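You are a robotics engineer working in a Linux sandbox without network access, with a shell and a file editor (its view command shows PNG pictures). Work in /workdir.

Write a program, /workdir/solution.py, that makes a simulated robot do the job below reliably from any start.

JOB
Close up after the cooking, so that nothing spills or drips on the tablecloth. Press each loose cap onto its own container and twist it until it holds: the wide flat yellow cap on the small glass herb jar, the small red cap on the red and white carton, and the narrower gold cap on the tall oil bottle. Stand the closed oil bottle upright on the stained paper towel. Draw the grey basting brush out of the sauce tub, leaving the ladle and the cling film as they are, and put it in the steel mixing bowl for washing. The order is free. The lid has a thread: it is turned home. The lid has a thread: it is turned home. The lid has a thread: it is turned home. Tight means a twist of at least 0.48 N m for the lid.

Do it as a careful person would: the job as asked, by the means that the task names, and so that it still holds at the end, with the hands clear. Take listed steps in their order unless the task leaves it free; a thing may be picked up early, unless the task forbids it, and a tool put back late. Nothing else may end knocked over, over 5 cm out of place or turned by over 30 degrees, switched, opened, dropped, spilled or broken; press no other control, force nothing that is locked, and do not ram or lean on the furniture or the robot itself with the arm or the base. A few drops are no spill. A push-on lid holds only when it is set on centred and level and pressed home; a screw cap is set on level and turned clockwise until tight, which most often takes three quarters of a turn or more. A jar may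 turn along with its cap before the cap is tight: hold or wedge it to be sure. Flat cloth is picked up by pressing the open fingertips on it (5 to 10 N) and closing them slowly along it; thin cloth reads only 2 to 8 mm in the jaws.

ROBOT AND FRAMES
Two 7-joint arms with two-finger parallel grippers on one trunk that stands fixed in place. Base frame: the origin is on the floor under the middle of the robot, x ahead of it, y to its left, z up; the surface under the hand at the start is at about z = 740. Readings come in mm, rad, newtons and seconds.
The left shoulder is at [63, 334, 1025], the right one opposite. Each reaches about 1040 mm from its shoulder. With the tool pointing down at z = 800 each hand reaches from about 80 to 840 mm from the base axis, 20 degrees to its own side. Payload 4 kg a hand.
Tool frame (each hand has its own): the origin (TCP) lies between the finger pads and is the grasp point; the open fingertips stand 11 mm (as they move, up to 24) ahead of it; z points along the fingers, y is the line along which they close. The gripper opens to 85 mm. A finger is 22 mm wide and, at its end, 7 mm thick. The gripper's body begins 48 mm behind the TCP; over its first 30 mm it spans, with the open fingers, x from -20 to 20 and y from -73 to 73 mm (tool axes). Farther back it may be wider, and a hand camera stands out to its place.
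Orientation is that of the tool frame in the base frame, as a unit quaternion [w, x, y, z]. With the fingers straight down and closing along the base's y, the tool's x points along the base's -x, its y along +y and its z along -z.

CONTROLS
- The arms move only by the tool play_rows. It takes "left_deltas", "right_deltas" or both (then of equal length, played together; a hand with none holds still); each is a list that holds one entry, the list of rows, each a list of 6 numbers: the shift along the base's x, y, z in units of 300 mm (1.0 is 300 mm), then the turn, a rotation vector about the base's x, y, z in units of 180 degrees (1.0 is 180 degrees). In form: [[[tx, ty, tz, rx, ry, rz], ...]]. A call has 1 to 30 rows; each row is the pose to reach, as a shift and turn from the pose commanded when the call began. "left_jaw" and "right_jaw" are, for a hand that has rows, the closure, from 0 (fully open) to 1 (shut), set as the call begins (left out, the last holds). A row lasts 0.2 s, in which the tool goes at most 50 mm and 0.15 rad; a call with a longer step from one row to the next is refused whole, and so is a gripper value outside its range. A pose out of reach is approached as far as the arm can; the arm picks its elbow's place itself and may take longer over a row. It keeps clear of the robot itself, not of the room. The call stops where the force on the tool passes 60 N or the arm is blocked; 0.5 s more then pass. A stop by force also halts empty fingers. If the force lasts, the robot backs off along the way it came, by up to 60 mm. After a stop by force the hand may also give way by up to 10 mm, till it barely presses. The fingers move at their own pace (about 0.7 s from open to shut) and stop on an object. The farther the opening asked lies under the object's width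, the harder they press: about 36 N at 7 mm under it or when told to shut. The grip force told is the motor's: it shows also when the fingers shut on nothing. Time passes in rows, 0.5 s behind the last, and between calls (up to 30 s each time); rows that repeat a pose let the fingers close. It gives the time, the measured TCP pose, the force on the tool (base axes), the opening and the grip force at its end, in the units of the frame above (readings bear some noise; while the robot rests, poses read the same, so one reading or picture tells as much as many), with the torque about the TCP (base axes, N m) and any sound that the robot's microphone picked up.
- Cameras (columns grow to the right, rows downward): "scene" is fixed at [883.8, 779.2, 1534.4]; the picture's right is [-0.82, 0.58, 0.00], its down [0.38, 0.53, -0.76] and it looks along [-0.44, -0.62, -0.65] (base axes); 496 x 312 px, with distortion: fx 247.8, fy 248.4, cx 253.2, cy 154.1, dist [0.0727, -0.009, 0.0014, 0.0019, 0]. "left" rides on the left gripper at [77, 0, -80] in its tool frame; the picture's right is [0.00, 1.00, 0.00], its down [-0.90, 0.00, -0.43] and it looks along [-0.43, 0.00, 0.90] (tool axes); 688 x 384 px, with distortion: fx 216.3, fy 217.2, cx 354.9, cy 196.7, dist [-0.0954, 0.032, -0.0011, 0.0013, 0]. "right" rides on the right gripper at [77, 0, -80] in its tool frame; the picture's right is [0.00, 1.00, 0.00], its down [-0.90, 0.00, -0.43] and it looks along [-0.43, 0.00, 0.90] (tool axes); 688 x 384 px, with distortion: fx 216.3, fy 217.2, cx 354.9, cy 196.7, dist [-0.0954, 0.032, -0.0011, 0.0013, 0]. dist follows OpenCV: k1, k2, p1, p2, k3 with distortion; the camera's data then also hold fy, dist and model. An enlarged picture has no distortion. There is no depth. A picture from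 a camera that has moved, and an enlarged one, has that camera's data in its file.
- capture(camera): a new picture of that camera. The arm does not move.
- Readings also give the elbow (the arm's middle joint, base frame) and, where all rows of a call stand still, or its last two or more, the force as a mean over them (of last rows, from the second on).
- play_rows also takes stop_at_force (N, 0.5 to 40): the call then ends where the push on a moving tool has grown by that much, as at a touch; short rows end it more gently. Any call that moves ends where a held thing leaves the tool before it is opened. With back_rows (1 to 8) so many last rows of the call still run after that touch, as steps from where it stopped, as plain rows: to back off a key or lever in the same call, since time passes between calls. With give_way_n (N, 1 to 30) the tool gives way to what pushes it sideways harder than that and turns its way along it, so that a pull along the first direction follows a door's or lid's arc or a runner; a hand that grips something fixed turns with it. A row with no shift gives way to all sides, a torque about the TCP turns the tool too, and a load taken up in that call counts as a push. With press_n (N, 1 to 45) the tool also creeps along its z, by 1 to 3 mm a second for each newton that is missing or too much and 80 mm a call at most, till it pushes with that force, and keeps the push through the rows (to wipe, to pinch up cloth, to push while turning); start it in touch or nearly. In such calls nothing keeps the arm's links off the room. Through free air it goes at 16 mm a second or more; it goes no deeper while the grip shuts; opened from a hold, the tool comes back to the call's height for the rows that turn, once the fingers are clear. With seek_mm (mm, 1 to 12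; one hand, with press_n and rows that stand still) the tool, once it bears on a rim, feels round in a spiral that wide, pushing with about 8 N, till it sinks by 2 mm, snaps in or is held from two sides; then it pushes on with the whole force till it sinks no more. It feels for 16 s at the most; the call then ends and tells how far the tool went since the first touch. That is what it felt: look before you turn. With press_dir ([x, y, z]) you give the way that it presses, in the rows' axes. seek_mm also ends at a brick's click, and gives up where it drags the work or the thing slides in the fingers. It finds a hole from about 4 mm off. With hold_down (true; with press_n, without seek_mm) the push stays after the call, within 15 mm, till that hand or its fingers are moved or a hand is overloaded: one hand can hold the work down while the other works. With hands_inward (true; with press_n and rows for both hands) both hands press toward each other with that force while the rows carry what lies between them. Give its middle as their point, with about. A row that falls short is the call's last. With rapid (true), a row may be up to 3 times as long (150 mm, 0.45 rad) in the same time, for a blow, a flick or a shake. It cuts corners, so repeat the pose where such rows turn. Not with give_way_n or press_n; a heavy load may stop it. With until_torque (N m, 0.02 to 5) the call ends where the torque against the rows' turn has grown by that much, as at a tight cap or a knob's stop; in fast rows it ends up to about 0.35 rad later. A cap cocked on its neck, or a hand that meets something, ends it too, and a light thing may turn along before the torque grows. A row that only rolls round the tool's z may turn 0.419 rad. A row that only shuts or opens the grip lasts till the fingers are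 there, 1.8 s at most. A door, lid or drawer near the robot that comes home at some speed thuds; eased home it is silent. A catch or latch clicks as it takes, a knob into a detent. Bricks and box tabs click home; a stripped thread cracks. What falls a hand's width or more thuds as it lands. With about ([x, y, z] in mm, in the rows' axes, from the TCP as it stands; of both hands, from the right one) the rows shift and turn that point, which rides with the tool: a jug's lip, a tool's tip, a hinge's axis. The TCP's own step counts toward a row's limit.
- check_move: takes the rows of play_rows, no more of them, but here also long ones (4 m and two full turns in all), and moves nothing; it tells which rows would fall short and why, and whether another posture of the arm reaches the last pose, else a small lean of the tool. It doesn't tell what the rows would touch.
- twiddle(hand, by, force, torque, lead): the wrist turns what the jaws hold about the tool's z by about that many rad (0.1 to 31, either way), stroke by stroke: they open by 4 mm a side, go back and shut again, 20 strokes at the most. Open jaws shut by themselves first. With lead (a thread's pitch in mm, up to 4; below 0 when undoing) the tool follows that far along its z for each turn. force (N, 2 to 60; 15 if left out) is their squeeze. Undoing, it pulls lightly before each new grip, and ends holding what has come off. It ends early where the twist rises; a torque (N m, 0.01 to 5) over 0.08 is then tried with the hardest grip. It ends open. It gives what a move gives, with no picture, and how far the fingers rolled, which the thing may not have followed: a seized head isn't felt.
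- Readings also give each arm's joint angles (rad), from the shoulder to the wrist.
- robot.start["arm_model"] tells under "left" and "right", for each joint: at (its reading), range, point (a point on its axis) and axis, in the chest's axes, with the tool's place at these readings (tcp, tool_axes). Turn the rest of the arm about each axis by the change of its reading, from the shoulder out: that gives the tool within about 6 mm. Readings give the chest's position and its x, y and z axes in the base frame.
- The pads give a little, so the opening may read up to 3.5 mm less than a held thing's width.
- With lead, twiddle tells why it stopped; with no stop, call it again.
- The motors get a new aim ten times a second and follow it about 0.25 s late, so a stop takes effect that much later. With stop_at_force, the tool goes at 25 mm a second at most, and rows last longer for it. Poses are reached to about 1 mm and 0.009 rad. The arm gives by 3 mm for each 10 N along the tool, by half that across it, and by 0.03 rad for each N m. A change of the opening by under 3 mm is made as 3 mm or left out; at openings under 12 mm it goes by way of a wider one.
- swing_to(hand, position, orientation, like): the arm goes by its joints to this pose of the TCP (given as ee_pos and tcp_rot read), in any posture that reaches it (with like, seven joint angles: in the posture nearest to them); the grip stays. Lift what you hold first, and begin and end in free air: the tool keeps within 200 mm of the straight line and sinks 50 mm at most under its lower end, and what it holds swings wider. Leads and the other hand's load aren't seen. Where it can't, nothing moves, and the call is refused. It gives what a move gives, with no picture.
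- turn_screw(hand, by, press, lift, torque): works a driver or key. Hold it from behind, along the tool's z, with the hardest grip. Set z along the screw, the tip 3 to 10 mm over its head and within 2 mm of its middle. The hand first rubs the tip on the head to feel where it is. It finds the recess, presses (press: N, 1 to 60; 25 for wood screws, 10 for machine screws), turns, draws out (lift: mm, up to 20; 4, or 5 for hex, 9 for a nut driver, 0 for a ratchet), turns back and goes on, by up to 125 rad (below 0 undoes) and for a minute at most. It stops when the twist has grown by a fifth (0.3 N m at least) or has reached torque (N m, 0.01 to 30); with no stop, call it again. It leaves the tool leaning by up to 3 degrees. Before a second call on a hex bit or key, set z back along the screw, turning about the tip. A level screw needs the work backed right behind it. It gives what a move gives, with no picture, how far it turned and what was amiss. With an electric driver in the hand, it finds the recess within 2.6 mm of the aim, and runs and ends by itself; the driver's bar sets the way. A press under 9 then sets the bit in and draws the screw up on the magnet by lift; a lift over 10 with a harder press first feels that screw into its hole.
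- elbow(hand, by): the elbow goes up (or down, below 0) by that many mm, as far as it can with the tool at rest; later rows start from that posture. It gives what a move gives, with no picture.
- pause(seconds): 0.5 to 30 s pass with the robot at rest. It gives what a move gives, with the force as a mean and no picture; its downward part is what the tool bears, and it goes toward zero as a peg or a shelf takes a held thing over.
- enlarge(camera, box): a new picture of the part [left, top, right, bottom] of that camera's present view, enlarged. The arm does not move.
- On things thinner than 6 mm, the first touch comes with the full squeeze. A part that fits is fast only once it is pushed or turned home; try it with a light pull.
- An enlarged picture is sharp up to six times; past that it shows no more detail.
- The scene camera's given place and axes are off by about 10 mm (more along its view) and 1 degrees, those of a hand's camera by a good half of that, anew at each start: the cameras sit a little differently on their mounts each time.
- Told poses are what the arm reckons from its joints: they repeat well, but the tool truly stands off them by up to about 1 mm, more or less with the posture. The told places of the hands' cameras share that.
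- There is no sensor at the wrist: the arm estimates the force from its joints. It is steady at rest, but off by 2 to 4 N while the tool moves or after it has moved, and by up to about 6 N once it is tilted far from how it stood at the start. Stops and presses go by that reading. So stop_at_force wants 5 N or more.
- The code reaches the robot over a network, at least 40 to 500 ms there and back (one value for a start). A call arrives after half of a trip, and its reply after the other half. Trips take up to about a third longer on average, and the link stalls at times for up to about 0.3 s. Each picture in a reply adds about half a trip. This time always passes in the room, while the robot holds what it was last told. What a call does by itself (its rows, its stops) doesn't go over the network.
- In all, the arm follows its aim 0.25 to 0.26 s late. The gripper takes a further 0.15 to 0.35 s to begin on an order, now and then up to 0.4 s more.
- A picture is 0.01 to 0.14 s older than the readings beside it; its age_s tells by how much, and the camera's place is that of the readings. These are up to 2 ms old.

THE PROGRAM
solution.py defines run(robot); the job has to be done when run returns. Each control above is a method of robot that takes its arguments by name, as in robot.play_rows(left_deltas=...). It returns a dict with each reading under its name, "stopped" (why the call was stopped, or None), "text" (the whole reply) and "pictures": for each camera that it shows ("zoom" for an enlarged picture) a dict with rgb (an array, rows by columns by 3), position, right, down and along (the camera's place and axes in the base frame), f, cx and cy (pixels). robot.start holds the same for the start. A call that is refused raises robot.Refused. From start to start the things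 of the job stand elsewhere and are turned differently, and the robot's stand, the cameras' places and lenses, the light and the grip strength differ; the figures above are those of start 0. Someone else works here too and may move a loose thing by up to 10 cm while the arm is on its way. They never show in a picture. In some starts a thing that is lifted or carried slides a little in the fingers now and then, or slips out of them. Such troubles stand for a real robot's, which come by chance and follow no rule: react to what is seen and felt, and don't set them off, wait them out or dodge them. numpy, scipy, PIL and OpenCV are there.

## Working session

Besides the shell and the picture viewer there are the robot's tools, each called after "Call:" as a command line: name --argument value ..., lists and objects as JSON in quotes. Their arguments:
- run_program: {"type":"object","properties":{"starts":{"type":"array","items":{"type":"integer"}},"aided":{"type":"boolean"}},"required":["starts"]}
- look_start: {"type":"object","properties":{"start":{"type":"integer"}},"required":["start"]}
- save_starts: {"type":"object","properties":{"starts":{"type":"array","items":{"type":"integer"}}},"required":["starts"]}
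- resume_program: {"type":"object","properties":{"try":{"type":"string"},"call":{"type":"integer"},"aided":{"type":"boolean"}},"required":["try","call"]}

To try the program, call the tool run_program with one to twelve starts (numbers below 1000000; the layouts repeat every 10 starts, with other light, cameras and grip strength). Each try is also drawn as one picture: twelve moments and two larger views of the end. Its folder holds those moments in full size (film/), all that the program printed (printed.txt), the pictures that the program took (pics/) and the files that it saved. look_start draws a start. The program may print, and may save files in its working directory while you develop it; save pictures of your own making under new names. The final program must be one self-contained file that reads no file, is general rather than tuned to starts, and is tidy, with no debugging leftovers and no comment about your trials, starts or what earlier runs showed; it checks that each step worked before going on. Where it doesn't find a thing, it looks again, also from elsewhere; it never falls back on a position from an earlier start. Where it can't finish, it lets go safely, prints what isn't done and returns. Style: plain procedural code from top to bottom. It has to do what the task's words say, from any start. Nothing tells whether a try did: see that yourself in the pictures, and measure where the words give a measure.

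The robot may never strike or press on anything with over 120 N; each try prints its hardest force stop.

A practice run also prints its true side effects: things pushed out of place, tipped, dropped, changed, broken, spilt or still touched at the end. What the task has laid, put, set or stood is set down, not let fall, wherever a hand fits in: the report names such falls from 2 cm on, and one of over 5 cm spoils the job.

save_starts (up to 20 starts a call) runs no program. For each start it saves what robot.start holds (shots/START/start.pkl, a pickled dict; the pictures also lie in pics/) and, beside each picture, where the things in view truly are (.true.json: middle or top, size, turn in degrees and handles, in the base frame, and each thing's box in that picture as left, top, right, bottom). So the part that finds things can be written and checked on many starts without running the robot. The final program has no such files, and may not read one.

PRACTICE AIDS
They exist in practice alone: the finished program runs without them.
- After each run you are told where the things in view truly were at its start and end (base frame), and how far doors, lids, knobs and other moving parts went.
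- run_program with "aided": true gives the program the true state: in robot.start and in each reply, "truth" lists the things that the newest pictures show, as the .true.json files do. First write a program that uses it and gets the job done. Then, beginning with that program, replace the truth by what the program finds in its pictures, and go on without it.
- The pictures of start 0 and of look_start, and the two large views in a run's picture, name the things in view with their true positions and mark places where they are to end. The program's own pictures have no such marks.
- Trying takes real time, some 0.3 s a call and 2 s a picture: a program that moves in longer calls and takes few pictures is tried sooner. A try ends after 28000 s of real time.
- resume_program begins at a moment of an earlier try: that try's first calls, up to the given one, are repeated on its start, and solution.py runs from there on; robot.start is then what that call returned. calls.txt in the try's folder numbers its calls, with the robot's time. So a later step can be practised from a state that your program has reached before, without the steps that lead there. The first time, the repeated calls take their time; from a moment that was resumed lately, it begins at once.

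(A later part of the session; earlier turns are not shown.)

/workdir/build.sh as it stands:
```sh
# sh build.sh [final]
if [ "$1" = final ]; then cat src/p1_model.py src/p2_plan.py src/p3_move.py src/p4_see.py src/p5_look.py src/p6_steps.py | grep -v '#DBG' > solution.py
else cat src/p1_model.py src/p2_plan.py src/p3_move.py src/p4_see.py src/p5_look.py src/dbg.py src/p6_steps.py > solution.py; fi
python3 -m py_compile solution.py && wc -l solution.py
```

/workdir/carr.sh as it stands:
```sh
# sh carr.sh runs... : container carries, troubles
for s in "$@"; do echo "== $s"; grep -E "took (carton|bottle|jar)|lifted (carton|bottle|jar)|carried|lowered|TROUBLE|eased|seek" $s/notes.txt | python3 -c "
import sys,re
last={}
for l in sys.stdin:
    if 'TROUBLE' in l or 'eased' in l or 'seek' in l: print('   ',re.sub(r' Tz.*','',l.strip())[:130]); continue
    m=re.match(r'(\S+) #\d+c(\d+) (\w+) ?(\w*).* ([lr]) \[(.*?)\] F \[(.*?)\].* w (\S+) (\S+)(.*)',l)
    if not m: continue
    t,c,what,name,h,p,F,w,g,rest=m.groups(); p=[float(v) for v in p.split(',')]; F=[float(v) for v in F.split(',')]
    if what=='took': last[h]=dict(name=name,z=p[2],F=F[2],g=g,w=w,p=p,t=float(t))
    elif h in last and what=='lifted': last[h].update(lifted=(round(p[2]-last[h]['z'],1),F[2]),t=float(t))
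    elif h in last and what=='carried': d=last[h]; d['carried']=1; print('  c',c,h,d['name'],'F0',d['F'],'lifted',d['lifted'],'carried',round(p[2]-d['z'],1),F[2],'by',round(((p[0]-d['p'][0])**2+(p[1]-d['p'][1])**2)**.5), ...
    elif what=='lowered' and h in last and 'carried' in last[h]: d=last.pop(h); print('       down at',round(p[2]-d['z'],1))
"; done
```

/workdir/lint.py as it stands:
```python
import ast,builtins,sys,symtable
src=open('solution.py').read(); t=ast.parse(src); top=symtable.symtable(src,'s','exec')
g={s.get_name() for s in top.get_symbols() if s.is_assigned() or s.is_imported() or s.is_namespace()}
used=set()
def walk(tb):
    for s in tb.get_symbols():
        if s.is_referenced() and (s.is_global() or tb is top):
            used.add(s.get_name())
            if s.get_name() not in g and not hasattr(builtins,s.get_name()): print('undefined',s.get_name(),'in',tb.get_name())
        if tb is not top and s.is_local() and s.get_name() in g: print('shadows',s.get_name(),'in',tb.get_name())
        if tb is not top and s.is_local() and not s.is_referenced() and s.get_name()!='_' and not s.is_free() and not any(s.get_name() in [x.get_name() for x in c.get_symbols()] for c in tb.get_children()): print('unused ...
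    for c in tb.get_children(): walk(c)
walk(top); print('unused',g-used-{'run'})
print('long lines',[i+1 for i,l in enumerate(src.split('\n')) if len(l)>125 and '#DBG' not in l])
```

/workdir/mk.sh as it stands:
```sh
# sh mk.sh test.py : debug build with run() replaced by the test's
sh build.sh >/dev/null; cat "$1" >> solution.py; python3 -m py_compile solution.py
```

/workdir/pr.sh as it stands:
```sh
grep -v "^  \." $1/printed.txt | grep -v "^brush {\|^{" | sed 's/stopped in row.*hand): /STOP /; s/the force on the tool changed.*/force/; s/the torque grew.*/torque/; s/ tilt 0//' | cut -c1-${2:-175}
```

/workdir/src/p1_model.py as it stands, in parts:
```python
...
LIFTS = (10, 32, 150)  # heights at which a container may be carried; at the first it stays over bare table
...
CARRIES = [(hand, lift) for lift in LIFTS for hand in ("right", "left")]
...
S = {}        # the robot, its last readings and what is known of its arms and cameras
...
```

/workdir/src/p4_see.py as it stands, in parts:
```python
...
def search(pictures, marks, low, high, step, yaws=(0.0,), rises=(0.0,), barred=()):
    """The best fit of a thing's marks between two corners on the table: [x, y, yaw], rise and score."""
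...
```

View /workdir/runs/028_start79/film.png

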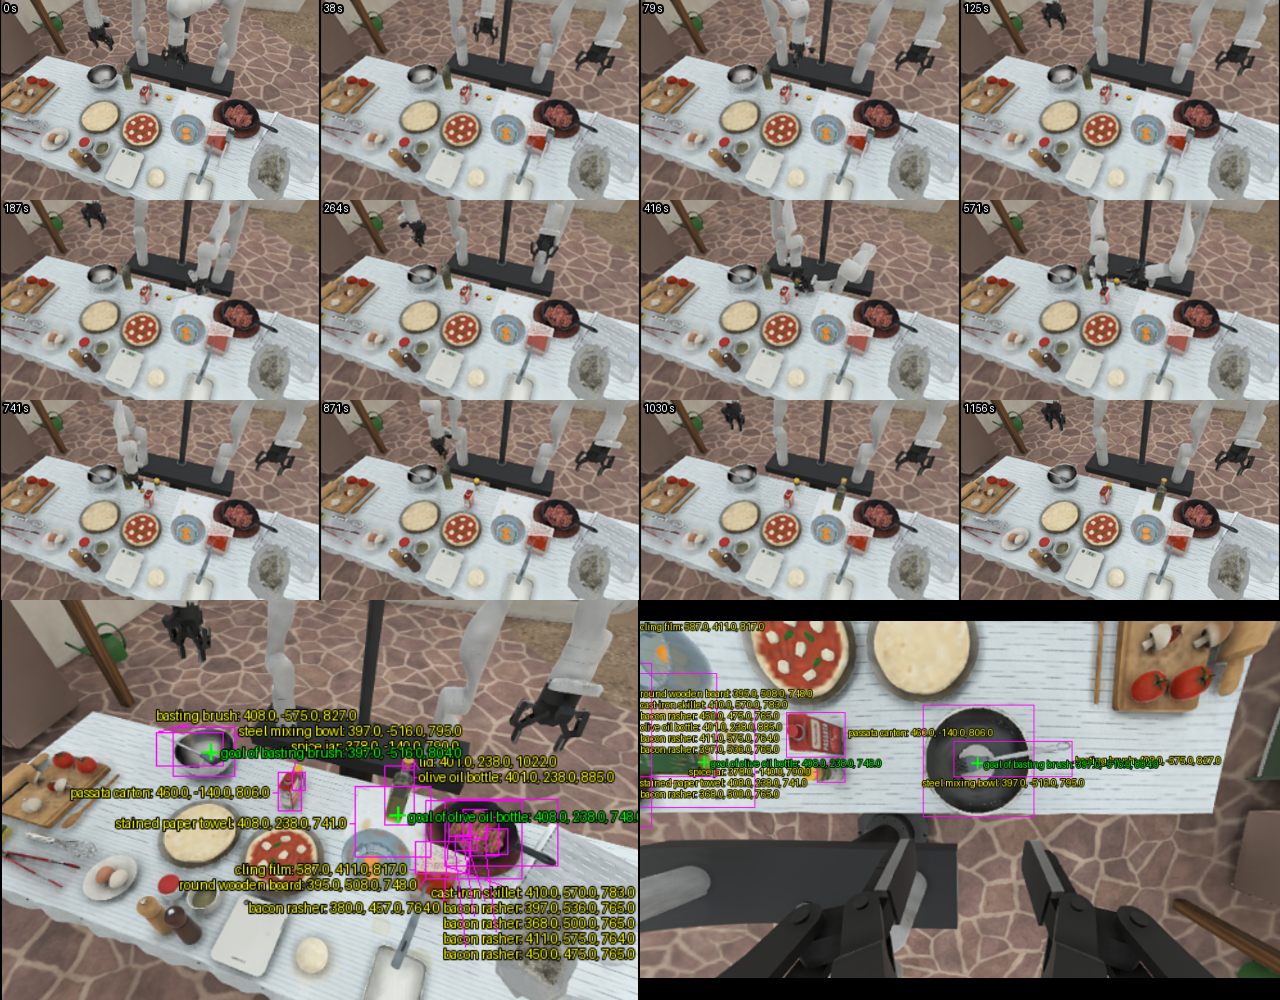

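```bash
cd /workdir && cat > x1.py <<'EOF'


CARRIES[:2] = CARRIES[1::-1]
_stand, _travel, _way = stand_bottle, travel, plan_way_to_towel
def stand_bottle():
    global travel, plan_way_to_towel
    if not S.get("faked"):
        S["faked"] = True
        plan_way_to_towel = lambda q, lifts, room: _way(q, LIFTS[1:], room)
        def travel(hand, points, rots, pace=30.0, **options):
            if options.get("stop_at_force") == 9:
                _travel(hand, points[:24], rots[:24], pace, **options)
                return "test stop"
            return _travel(hand, points, rots, pace, **options)
    try:
        _stand()
    finally:
        travel, plan_way_to_towel = _travel, _way
EOF
sh mk.sh x1.py; echo ok
```

```text
ok
```

Call:
run_program --starts '[2,9,6]'

```text
start 2: the program ran to its end; ended at 1085 s after 490 calls; force stops 0; side effects: none; picture: runs/029_start2/film.png
truly, at the start (base frame, mm): spice jar middle [316.0, 14.0, 790.0], turned -137.0 degrees; passata carton middle [373.0, -86.0, 806.0], turned -9.0 degrees; olive oil bottle middle [441.0, -223.0, 884.0], turned -81.0 degrees; stained paper towel middle [408.0, 288.0, 741.0], its own corners [[283.0, 173.0, 740.0], [533.0, 175.0, 741.0], [532.0, 403.0, 740.0], [280.0, 401.0, 740.0]], 100% lying open; basting brush middle [689.0, 493.0, 837.0], turned -11.0 degrees; steel mixing bowl middle [357.0, -475.0, 795.0], turned 171.0 degrees; lid middle [380.0, -150.0, 750.0], turned 0.0 degrees; lid middle [380.0, -30.0, 745.0], turned 0.0 degrees; lid middle [380.0, 70.0, 749.0], turned 0.0 degrees
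truly, at the end (base frame, mm): spice jar middle [316.0, 14.0, 790.0], turned -138.0 degrees; passata carton middle [373.0, -85.0, 806.0], turned -9.0 degrees; olive oil bottle middle [404.0, 291.0, 885.0], turned -110.0 degrees; stained paper towel middle [409.0, 289.0, 741.0], its own corners [[284.0, 174.0, 740.0], [533.0, 175.0, 741.0], [534.0, 404.0, 740.0], [282.0, 402.0, 740.0]], 100% lying open; basting brush middle [369.0, -537.0, 827.0], turned -80.0 degrees; steel mixing bowl middle [357.0, -475.0, 795.0], turned 171.0 degrees; lid middle [404.0, 291.0, 1022.0], turned 49.0 degrees; cling film middle [587.0, 461.0, 817.0], turned -7.0 degrees; cast-iron skillet middle [410.0, 620.0, 783.0], turned 73.0 degrees; bacon rasher middle [380.0, 507.0, 764.0]; bacon rasher middle [368.0, 550.0, 765.0]; bacon rasher middle [450.0, 525.0, 765.0]; bacon rasher middle [397.0, 586.0, 765.0]; bacon rasher middle [411.0, 625.0, 764.0]; round wooden board middle [395.0, 558.0, 748.0], turned 20.0 degrees
The cap of the jar is tight: 0.81 N m after 4.6 rad.
The cap of the carton is tight: 0.98 N m after 4.8 rad.
The cap of the bottle is tight: 0.77 N m after 4.6 rad.
Looking again: the bottle no longer hangs free in the fingers.
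Done.

start 9: the program ran to its end; ended at 1147 s after 558 calls; force stops 0; side effects: none; picture: runs/029_start9/film.png
truly, at the start (base frame, mm): spice jar middle [378.0, -140.0, 790.0], turned 41.0 degrees; passata carton middle [460.0, -140.0, 806.0], turned 0.0 degrees; olive oil bottle middle [377.0, -314.0, 884.0], turned 20.0 degrees; stained paper towel middle [408.0, 238.0, 741.0], its own corners [[283.0, 123.0, 740.0], [533.0, 125.0, 741.0], [532.0, 353.0, 740.0], [280.0, 351.0, 740.0]], 100% lying open; basting brush middle [689.0, 443.0, 837.0], turned -11.0 degrees; steel mixing bowl middle [397.0, -516.0, 795.0], turned -83.0 degrees; piece of mozzarella middle [644.0, -25.0, 754.0], turned 167.0 degrees; glass bowl middle [633.0, 221.0, 783.0], turned 0.0 degrees; lid middle [380.0, -200.0, 750.0], turned 0.0 degrees; piece of mozzarella middle [623.0, -91.0, 754.0], turned 114.0 degrees; lid middle [380.0, 20.0, 749.0], turned 0.0 degrees; piece of mozzarella middle [709.0, -9.0, 754.0], turned 3.0 degrees; egg yolk middle [607.0, 210.0, 749.0]; piece of mozzarella middle [684.0, -73.0, 754.0], turned 160.0 degrees; basil leaf middle [654.0, -109.0, 752.0], turned 140.0 degrees; basil leaf middle [716.0, -45.0, 752.0], turned 130.0 degrees
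truly, at the end (base frame, mm): spice jar middle [378.0, -141.0, 790.0], turned 30.0 degrees; passata carton middle [462.0, -141.0, 806.0], turned -2.0 degrees; olive oil bottle middle [402.0, 239.0, 885.0], turned 0.0 degrees; stained paper towel middle [408.0, 237.0, 741.0], its own corners [[282.0, 123.0, 740.0], [532.0, 124.0, 741.0], [533.0, 352.0, 740.0], [281.0, 351.0, 740.0]], 100% lying open; basting brush middle [408.0, -578.0, 827.0], turned -81.0 degrees; steel mixing bowl middle [397.0, -516.0, 795.0], turned -83.0 degrees; lid middle [402.0, 239.0, 1022.0], turned 148.0 degrees; cast-iron skillet middle [410.0, 570.0, 783.0], turned 73.0 degrees; cling film middle [587.0, 411.0, 817.0], turned -7.0 degrees; bacon rasher middle [397.0, 536.0, 765.0]; bacon rasher middle [368.0, 500.0, 765.0]; bacon rasher middle [411.0, 575.0, 764.0]; bacon rasher middle [450.0, 475.0, 765.0]; bacon rasher middle [380.0, 457.0, 764.0]; round wooden board middle [395.0, 508.0, 748.0], turned 20.0 degrees
The cap of the jar is tight: 0.86 N m after 4.8 rad.
The cap of the carton is tight: 0.88 N m after 5.0 rad.
The cap of the bottle is tight: 0.80 N m after 4.9 rad.
Looking again: the bottle no longer hangs free in the fingers.
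Done.

start 6: the program ran to its end; ended at 1116 s after 561 calls; force stops 0; side effects: none; picture: runs/029_start6/film.png
truly, at the start (base frame, mm): spice jar middle [388.0, -91.0, 790.0], turned -69.0 degrees; passata carton middle [271.0, -173.0, 806.0], turned -79.0 degrees; olive oil bottle middle [334.0, -276.0, 884.0], turned 14.0 degrees; stained paper towel middle [358.0, 238.0, 741.0], its own corners [[233.0, 123.0, 740.0], [483.0, 125.0, 741.0], [482.0, 353.0, 740.0], [230.0, 351.0, 740.0]], 100% lying open; basting brush middle [639.0, 443.0, 837.0], turned -11.0 degrees; steel mixing bowl middle [353.0, -538.0, 795.0], turned 180.0 degrees; lid middle [330.0, 20.0, 749.0], turned 0.0 degrees; clean paper towel middle [378.0, 205.0, 740.0], its own corners [[264.0, 90.0, 740.0], [492.0, 90.0, 740.0], [492.0, 320.0, 740.0], [264.0, 320.0, 740.0]], 100% lying open; lid middle [330.0, -80.0, 745.0], turned 0.0 degrees; glass bowl middle [583.0, 221.0, 783.0], turned 0.0 degrees
truly, at the end (base frame, mm): spice jar middle [387.0, -89.0, 790.0], turned -75.0 degrees; passata carton middle [271.0, -174.0, 806.0], turned -80.0 degrees; olive oil bottle middle [359.0, 235.0, 885.0], turned -19.0 degrees; stained paper towel middle [358.0, 238.0, 741.0], its own corners [[232.0, 124.0, 740.0], [482.0, 123.0, 741.0], [484.0, 351.0, 740.0], [233.0, 352.0, 740.0]], 100% lying open; basting brush middle [364.0, -599.0, 826.0], turned -80.0 degrees; steel mixing bowl middle [353.0, -537.0, 795.0], turned -180.0 degrees; lid middle [359.0, 236.0, 1022.0], turned -149.0 degrees; cling film middle [537.0, 411.0, 817.0], turned -7.0 degrees; cast-iron skillet middle [360.0, 570.0, 783.0], turned 73.0 degrees; bacon rasher middle [400.0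, 475.0, 765.0]; bacon rasher middle [347.0, 536.0, 765.0]; bacon rasher middle [361.0, 575.0, 764.0]; bacon rasher middle [318.0, 500.0, 765.0]; bacon rasher middle [330.0, 457.0, 764.0]; round wooden board middle [345.0, 508.0, 748.0], turned 20.0 degrees
The cap of the jar is tight: 0.88 N m after 4.8 rad.
Looking again: the carton no longer hangs free in the fingers.
The cap of the carton is tight: 0.94 N m after 4.8 rad.
The cap of the bottle is tight: 0.66 N m after 5.2 rad.
Looking again: the bottle no longer hangs free in the fingers.
Done.
```

```bash
cd /workdir && sh build.sh && sh carr.sh runs/029_start* | cut -c1-150; grep -E "twist" runs/029_start6/notes.txt | tail -18 | sed -E 's/stopped in row.*/STOP/' | cut -c1-140
```

```text
1714 solution.py
== runs/029_start2
  c 227 r carton F0 -1.0 lifted (16.1, -6.1) carried 6.6 -4.1 by 243 in 27 s   
       down at 0.9
  c 389 l bottle F0 2.3 lifted (37.3, -4.9) carried 37.2 -4.9 by 162 in 14 s   
    830.5 #67c390 TROUBLE the bottle no longer hangs free in the fingers
  c 429 l bottle F0 1.6 lifted (16.4, -4.6) carried 8.4 -5.0 by 517 in 49 s   
       down at 0.3
  c 469 r carton F0 -1.0 lifted (16.0, -6.4) carried 7.4 -3.6 by 244 in 21 s   
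       down at -0.4
== runs/029_start6
  c 245 l bottle F0 1.7 lifted (15.0, -6.7) carried 6.3 -6.6 by 64 in 6 s   
       down at 0.2
  c 267 r carton F0 0.4 lifted (15.6, -2.8) carried 15.5 -2.5 by 1 in 1 s  stopped in row 1 (r
    510.6 #52c267 TROUBLE the carton no longer hangs free in the fingers
  c 297 r carton F0 1.0 lifted (15.3, -5.9) carried 7.2 -4.6 by 219 in 18 s   
       down at 2.3
    682.2 #64c341 press 4.2 {'seek_mm': 5} r [265.9, 46.0, 895.1] F [2.6, -2.2, 7.2]
    694.1 #64c348 eased r [267.3, 46.1, 893.5] F [3.5, -0.7, -0.8]
  c 471 l bottle F0 -1.3 lifted (38.0, -8.2) carried 38.2 -8.9 by 173 in 14 s   
    906.6 #76c472 TROUBLE the bottle no longer hangs free in the fingers
  c 507 l bottle F0 -2.9 lifted (15.6, -7.3) carried 7.5 -8.6 by 574 in 48 s   
       down at 0.3
  c 542 r carton F0 -0.9 lifted (15.6, -5.6) carried 6.9 -4.3 by 218 in 18 s   
       down at 6.0
== runs/029_start9
  c 145 r jar F0 3.0 lifted (16.7, -2.3) carried 7.1 0.6 by 100 in 11 s   
       down at -0.1
  c 343 l carton F0 0.0 lifted (16.1, -4.7) carried 6.7 -3.4 by 28 in 3 s   
       down at 0.2
    771.7 #68c391 press 14.0 {'seek_mm': 5} r [377.1, -314.2, 1040.9] F [-0.7, -1.1, 2.8]
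  c 419 l bottle F0 1.8 lifted (37.2, -5.8) carried 38.0 -7.4 by 162 in 14 s   
    837.0 #69c420 TROUBLE the bottle no longer hangs free in the fingers
  c 462 l bottle F0 0.5 lifted (16.1, -6.7) carried 6.1 -6.2 by 553 in 47 s   
       down at 1.0
  c 501 l carton F0 0.0 lifted (15.5, -4.8) carried 6.2 -4.5 by 28 in 3 s   
       down at 0.1
  c 540 r jar F0 0.3 lifted (15.4, -1.4) carried 5.9 0.2 by 101 in 8 s   
       down at -0.1
721.0 #64c369 twist 4.77 depth 5.2 felt 0.62 r [266.5, 46.3, 894.1] F [1.4, -1.6, -2.3] Tz 0.53 -0.5 w 26.9 41.9  
722.0 #64c370 twist 4.82 depth 5.2 felt 0.94 r [266.4, 46.0, 894.1] F [1.2, -1.7, -1.9] Tz 0.83 -0.84 w 26.9 41.3  
846.4 #75c440 twist 1.80 depth 19.2 felt -0.05 r [353.2, -337.2, 1035.7] F [0.4, -1.9, 6.4] Tz -0.04 0.03 w 32.0 41.7  
858.2 #75c445 twist 3.59 depth 15.5 felt -0.01 r [353.2, -337.1, 1039.4] F [1.8, -0.7, -3.4] Tz 0.0 0.06 w 32.0 42.1  
867.7 #75c450 twist 4.49 depth 14.9 felt -0.56 r [353.0, -337.0, 1040.0] F [2.0, 0.1, -1.0] Tz -0.44 0.68 w 32.0 42.0 STOP
868.7 #75c451 twist 4.52 depth 14.9 felt 0.08 r [352.7, -337.0, 1040.0] F [0.3, -0.8, -0.2] Tz 0.2 0.06 w 32.0 42.0  
869.6 #75c452 twist 4.57 depth 15.0 felt 0.45 r [352.5, -336.9, 1039.9] F [0.9, -0.9, -0.9] Tz 0.72 -0.16 w 32.0 41.6  
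870.6 #75c453 twist 4.64 depth 15.0 felt 0.56 r [353.1, -336.7, 1039.9] F [-0.6, -1.0, -1.9] Tz 0.8 -0.31 w 32.0 42.1  
871.5 #75c454 twist 4.69 depth 14.9 felt 0.54 r [352.5, -336.6, 1040.0] F [-0.9, -0.4, -1.4] Tz 0.72 -0.35 w 32.0 42.0  
872.5 #75c455 twist 4.75 depth 15.0 felt 0.58 r [352.7, -336.5, 1039.9] F [1.3, -0.9, -0.3] Tz 0.78 -0.36 w 32.0 41.6  
873.5 #75c456 twist 4.81 depth 15.0 felt 0.63 r [352.9, -336.3, 1039.9] F [0.1, 0.4, 0.2] Tz 0.83 -0.42 w 32.0 41.5  
874.4 #75c457 twist 4.87 depth 15.0 felt 0.66 r [352.8, -336.7, 1039.9] F [2.3, -0.3, 0.2] Tz 0.83 -0.49 w 32.3 41.7  
875.4 #75c458 twist 4.94 depth 15.1 felt 0.53 r [352.6, -336.5, 1039.8] F [1.9, -0.9, 0.5] Tz 0.58 -0.46 w 32.3 41.8  
876.3 #75c459 twist 5.00 depth 15.0 felt 0.41 r [353.0, -336.3, 1039.9] F [0.7, -0.3, 0.0] Tz 0.49 -0.31 w 32.3 41.6  
877.3 #75c460 twist 5.06 depth 15.1 felt 0.37 r [352.6, -336.9, 1039.8] F [1.5, 0.2, 0.5] Tz 0.46 -0.27 w 32.3 42.0  
878.2 #75c461 twist 5.12 depth 15.1 felt 0.34 r [352.6, -336.9, 1039.8] F [1.5, -1.0, 0.7] Tz 0.49 -0.18 w 32.0 41.8  
879.2 #75c462 twist 5.18 depth 15.1 felt 0.41 r [352.7, -336.6, 1039.8] F [2.2, -1.1, 0.9] Tz 0.54 -0.27 w 32.3 42.1  
880.2 #75c463 twist 5.24 depth 15.1 felt 0.58 r [352.9, -336.3, 1039.8] F [2.1, -1.0, -0.8] Tz 0.73 -0.43 w 32.3 41.5  
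```

```bash
cd /workdir && python3 - <<'EOF'
import glob,re,numpy as np,collections
tr=collections.Counter()
for d in sorted(glob.glob('runs/02[2-9]_start*')):
    try: L=open(d+'/notes.txt').read().split('\n')
    except: continue
    last={}; out=[]
    for l in L:
        m=re.search(r'(?:examine|find) (yellow cap|red cap|gold cap|jar|carton|bottle|bowl) \[\s*(\S+)\s+(\S+)\s+\S+\s*\] (.*)',l)
        t=re.search(r'took (yellow cap|red cap|gold cap|jar|carton|bottle)',l)
        if 'TROUBLE' in l: tr[re.sub(r'\d+','',l.split('TROUBLE')[1])[:70]]+=1
        if t: last.pop(t[1],None)
        if m:
            sc=max(map(float,re.findall(r'-?[\d.]+',m[4])))
            if sc<0.45: continue
            p=np.array([float(m[2]),float(m[3])])
            if m[1] in last and np.hypot(*(p-last[m[1]]))>25: out.append((l.split()[0],m[1],last[m[1]].round().tolist(),p.round().tolist(),sc))
            last[m[1]]=p
    if out: print(d,out[:4])
for k,v in tr.most_common(): print(v,k)
EOF
```

```text
runs/022_start44 [('747.4', 'bottle', [374.0, -268.0], [404.0, 289.0], 0.87)]
runs/022_start45 [('683.8', 'bottle', [287.0, -297.0], [352.0, 241.0], 0.87)]
runs/022_start47 [('721.8', 'bottle', [526.0, -241.0], [453.0, 238.0], 0.93)]
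runs/022_start48 [('737.0', 'bottle', [433.0, -234.0], [403.0, 287.0], 0.93)]
runs/022_start51 [('717.4', 'bottle', [508.0, -355.0], [449.0, 192.0], 0.92)]
runs/022_start53 [('742.6', 'bottle', [269.0, -438.0], [353.0, 184.0], 0.89)]
runs/023_start50 [('775.3', 'bottle', [419.0, -344.0], [355.0, 234.0], 0.92)]
runs/023_start52 [('720.4', 'bottle', [441.0, -224.0], [401.0, 293.0], 0.89)]
runs/023_start54 [('795.5', 'bottle', [370.0, -272.0], [405.0, 312.0], 0.62), ('817.7', 'bottle', [405.0, 314.0], [410.0, 273.0], 0.56), ('820.9', 'bottle', [410.0, 273.0], [405.0, 312.0], 0.59), ('877.3', 'bottle', [405.0, 315.0], [410.0, 273.0], 0.56)]
runs/023_start55 [('752.9', 'bottle', [285.0, -296.0], [353.0, 242.0], 0.85)]
runs/023_start56 [('912.5', 'bottle', [335.0, -335.0], [361.0, 234.0], 0.91)]
runs/023_start57 [('868.8', 'bottle', [528.0, -240.0], [453.0, 242.0], 0.93)]
runs/023_start58 [('757.1', 'bottle', [436.0, -233.0], [402.0, 287.0], 0.92)]
runs/023_start59 [('929.9', 'bottle', [377.0, -313.0], [402.0, 235.0], 0.94)]
runs/023_start61 [('644.1', 'bottle', [507.0, -356.0], [448.0, 189.0], 0.89)]
runs/023_start63 [('743.0', 'bottle', [266.0, -440.0], [353.0, 184.0], 0.93)]
runs/026_start52 [('810.1', 'bottle', [440.0, -224.0], [395.0, 60.0], 0.52)]
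runs/026_start54 [('839.9', 'bottle', [373.0, -273.0], [405.0, 290.0], 0.93)]
runs/026_start56 [('1048.5', 'bottle', [336.0, -335.0], [361.0, 235.0], 0.91)]
runs/027_start60 [('759.9', 'bottle', [418.0, -347.0], [353.0, 240.0], 0.93)]
runs/027_start62 [('739.3', 'bottle', [442.0, -223.0], [406.0, 285.0], 0.93)]
runs/027_start64 [('883.5', 'bottle', [371.0, -273.0], [359.0, -128.0], 0.6)]
runs/027_start65 [('705.3', 'bottle', [286.0, -298.0], [354.0, 241.0], 0.92)]
runs/027_start66 [('800.9', 'bottle', [334.0, -337.0], [362.0, 227.0], 0.91)]
runs/027_start67 [('1014.7', 'bottle', [526.0, -242.0], [452.0, 241.0], 0.92)]
runs/027_start68 [('754.0', 'bottle', [435.0, -232.0], [402.0, 286.0], 0.93)]
runs/027_start69 [('841.7', 'bottle', [376.0, -314.0], [404.0, 240.0], 0.93)]
runs/027_start73 [('720.3', 'bottle', [266.0, -440.0], [352.0, 185.0], 0.93)]
runs/027_start76 [('975.8', 'bottle', [338.0, -338.0], [356.0, 236.0], 0.92)]
runs/027_start79 [('851.6', 'bottle', [376.0, -313.0], [512.0, -364.0], 0.48), ('887.1', 'bottle', [522.0, -360.0], [520.0, -185.0], 0.58), ('890.1', 'bottle', [520.0, -185.0], [518.0, -391.0], 0.57), ('921.4', 'bottle', [518.0, -391.0], [505.0, -335.0], 0.45)]
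runs/028_start70 [('804.2', 'bottle', [415.0, -344.0], [355.0, 236.0], 0.95)]
runs/028_start72 [('952.4', 'bottle', [440.0, -224.0], [403.0, 289.0], 0.93)]
runs/028_start74 [('761.0', 'bottle', [374.0, -271.0], [410.0, 283.0], 0.91)]
runs/028_start79 [('1020.1', 'bottle', [377.0, -313.0], [401.0, 238.0], 0.93)]
runs/028_start81 [('695.2', 'bottle', [509.0, -356.0], [449.0, 190.0], 0.9)]
runs/028_start88 [('1035.9', 'bottle', [434.0, -231.0], [402.0, 290.0], 0.94)]
8  the bottle is not to be seen
7  the bottle no longer hangs free in the fingers
5  right hand: stopped in row  (right hand): the held thing left the too
5  the gold cap has slipped in the fingers
5  the yellow cap has slipped in the fingers
3  the carton no longer hangs free in the fingers
2  the carton is no longer where it was
1  the cap of the carton does not come tight
1  right hand: it found no way there; nothing moved
1  right hand: stopped (right hand): the held thing left the tool; the c
```

```bash
cd /workdir && rm -rf old/src_030 && cp -r src old/src_030 && sh build.sh final && python3 lint.py | grep -E "undefined|^unused \{|long"; grep -nE "DBG|note\(|log\(\"|save\(|heard|open\(|pickle|truth" solution.py; echo "--- comments"; grep -nE "#" solution.py | grep -v -- "-----" | cut -c1-150; echo "--- docstrings"; grep -nE '"""' solution.py | cut -c1-135 | grep -iE "start|trial|tried|earlier|run |test"; md5sum solution.py
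```

```text
1669 solution.py
long lines []
--- comments
25:CAMERA_AXES = np.array([[0, 1, 0], [-0.903, 0, -0.429], [-0.429, 0, 0.903]])  # right, down, along
27:# Shapes as upright prisms: half length, half width, corner radius, height.
38:CAPS = {"yellow cap": (39.0, 18.0), "red cap": (27.0, 11.0), "gold cap": (33.0, 20.0)}  # diameter, height
42:CAP_DEPTH = {"jar": 12.0, "carton": 5.5, "bottle": 14.5}  # how far a cap goes down over the neck
44:# Grips from above: width across the jaws and height of the fingertips.
50:GRIP_ROOM = 5.0    # clearance wanted round the hand that grips from above
51:HOLD_ROOM = 9.0    # and round the two hands while a cap is twisted
52:CARRY_ROOM = 9.0   # and round a container that is carried
53:LIFTS = (10, 32, 150)  # heights at which a container may be carried; at the first it stays over bare table
54:BOB = (6, -3, 6)   # its rise and dip about that height, to feel whether it still hangs free
56:TIGHT = 0.75       # twist at which a cap is left
57:TIGHT_ENOUGH = 0.56  # twist that will do where the fingers slip before that
60:S = {}        # the robot, its last readings and what is known of its arms and cameras
61:THINGS = {}   # name -> [x, y, yaw] of what stands on the table
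902:# A mark is a band that should look like a kind of surface (or, with a weight below 0, should not):
903:# height, kind, core, inner and outer distance from the core, weight. A core is a point or a level
904:# quadrangle: its middle along the thing, half length, half width and taper.
945:# The brush's head and bristles, lying flat and on edge, measured from the middle of the head's neck.
--- docstrings
278:    """Postures to pass through from start to goal, keeping well clear except near the two ends."""
c2f3148fef1e6a98946b9f257be54059  solution.py
```

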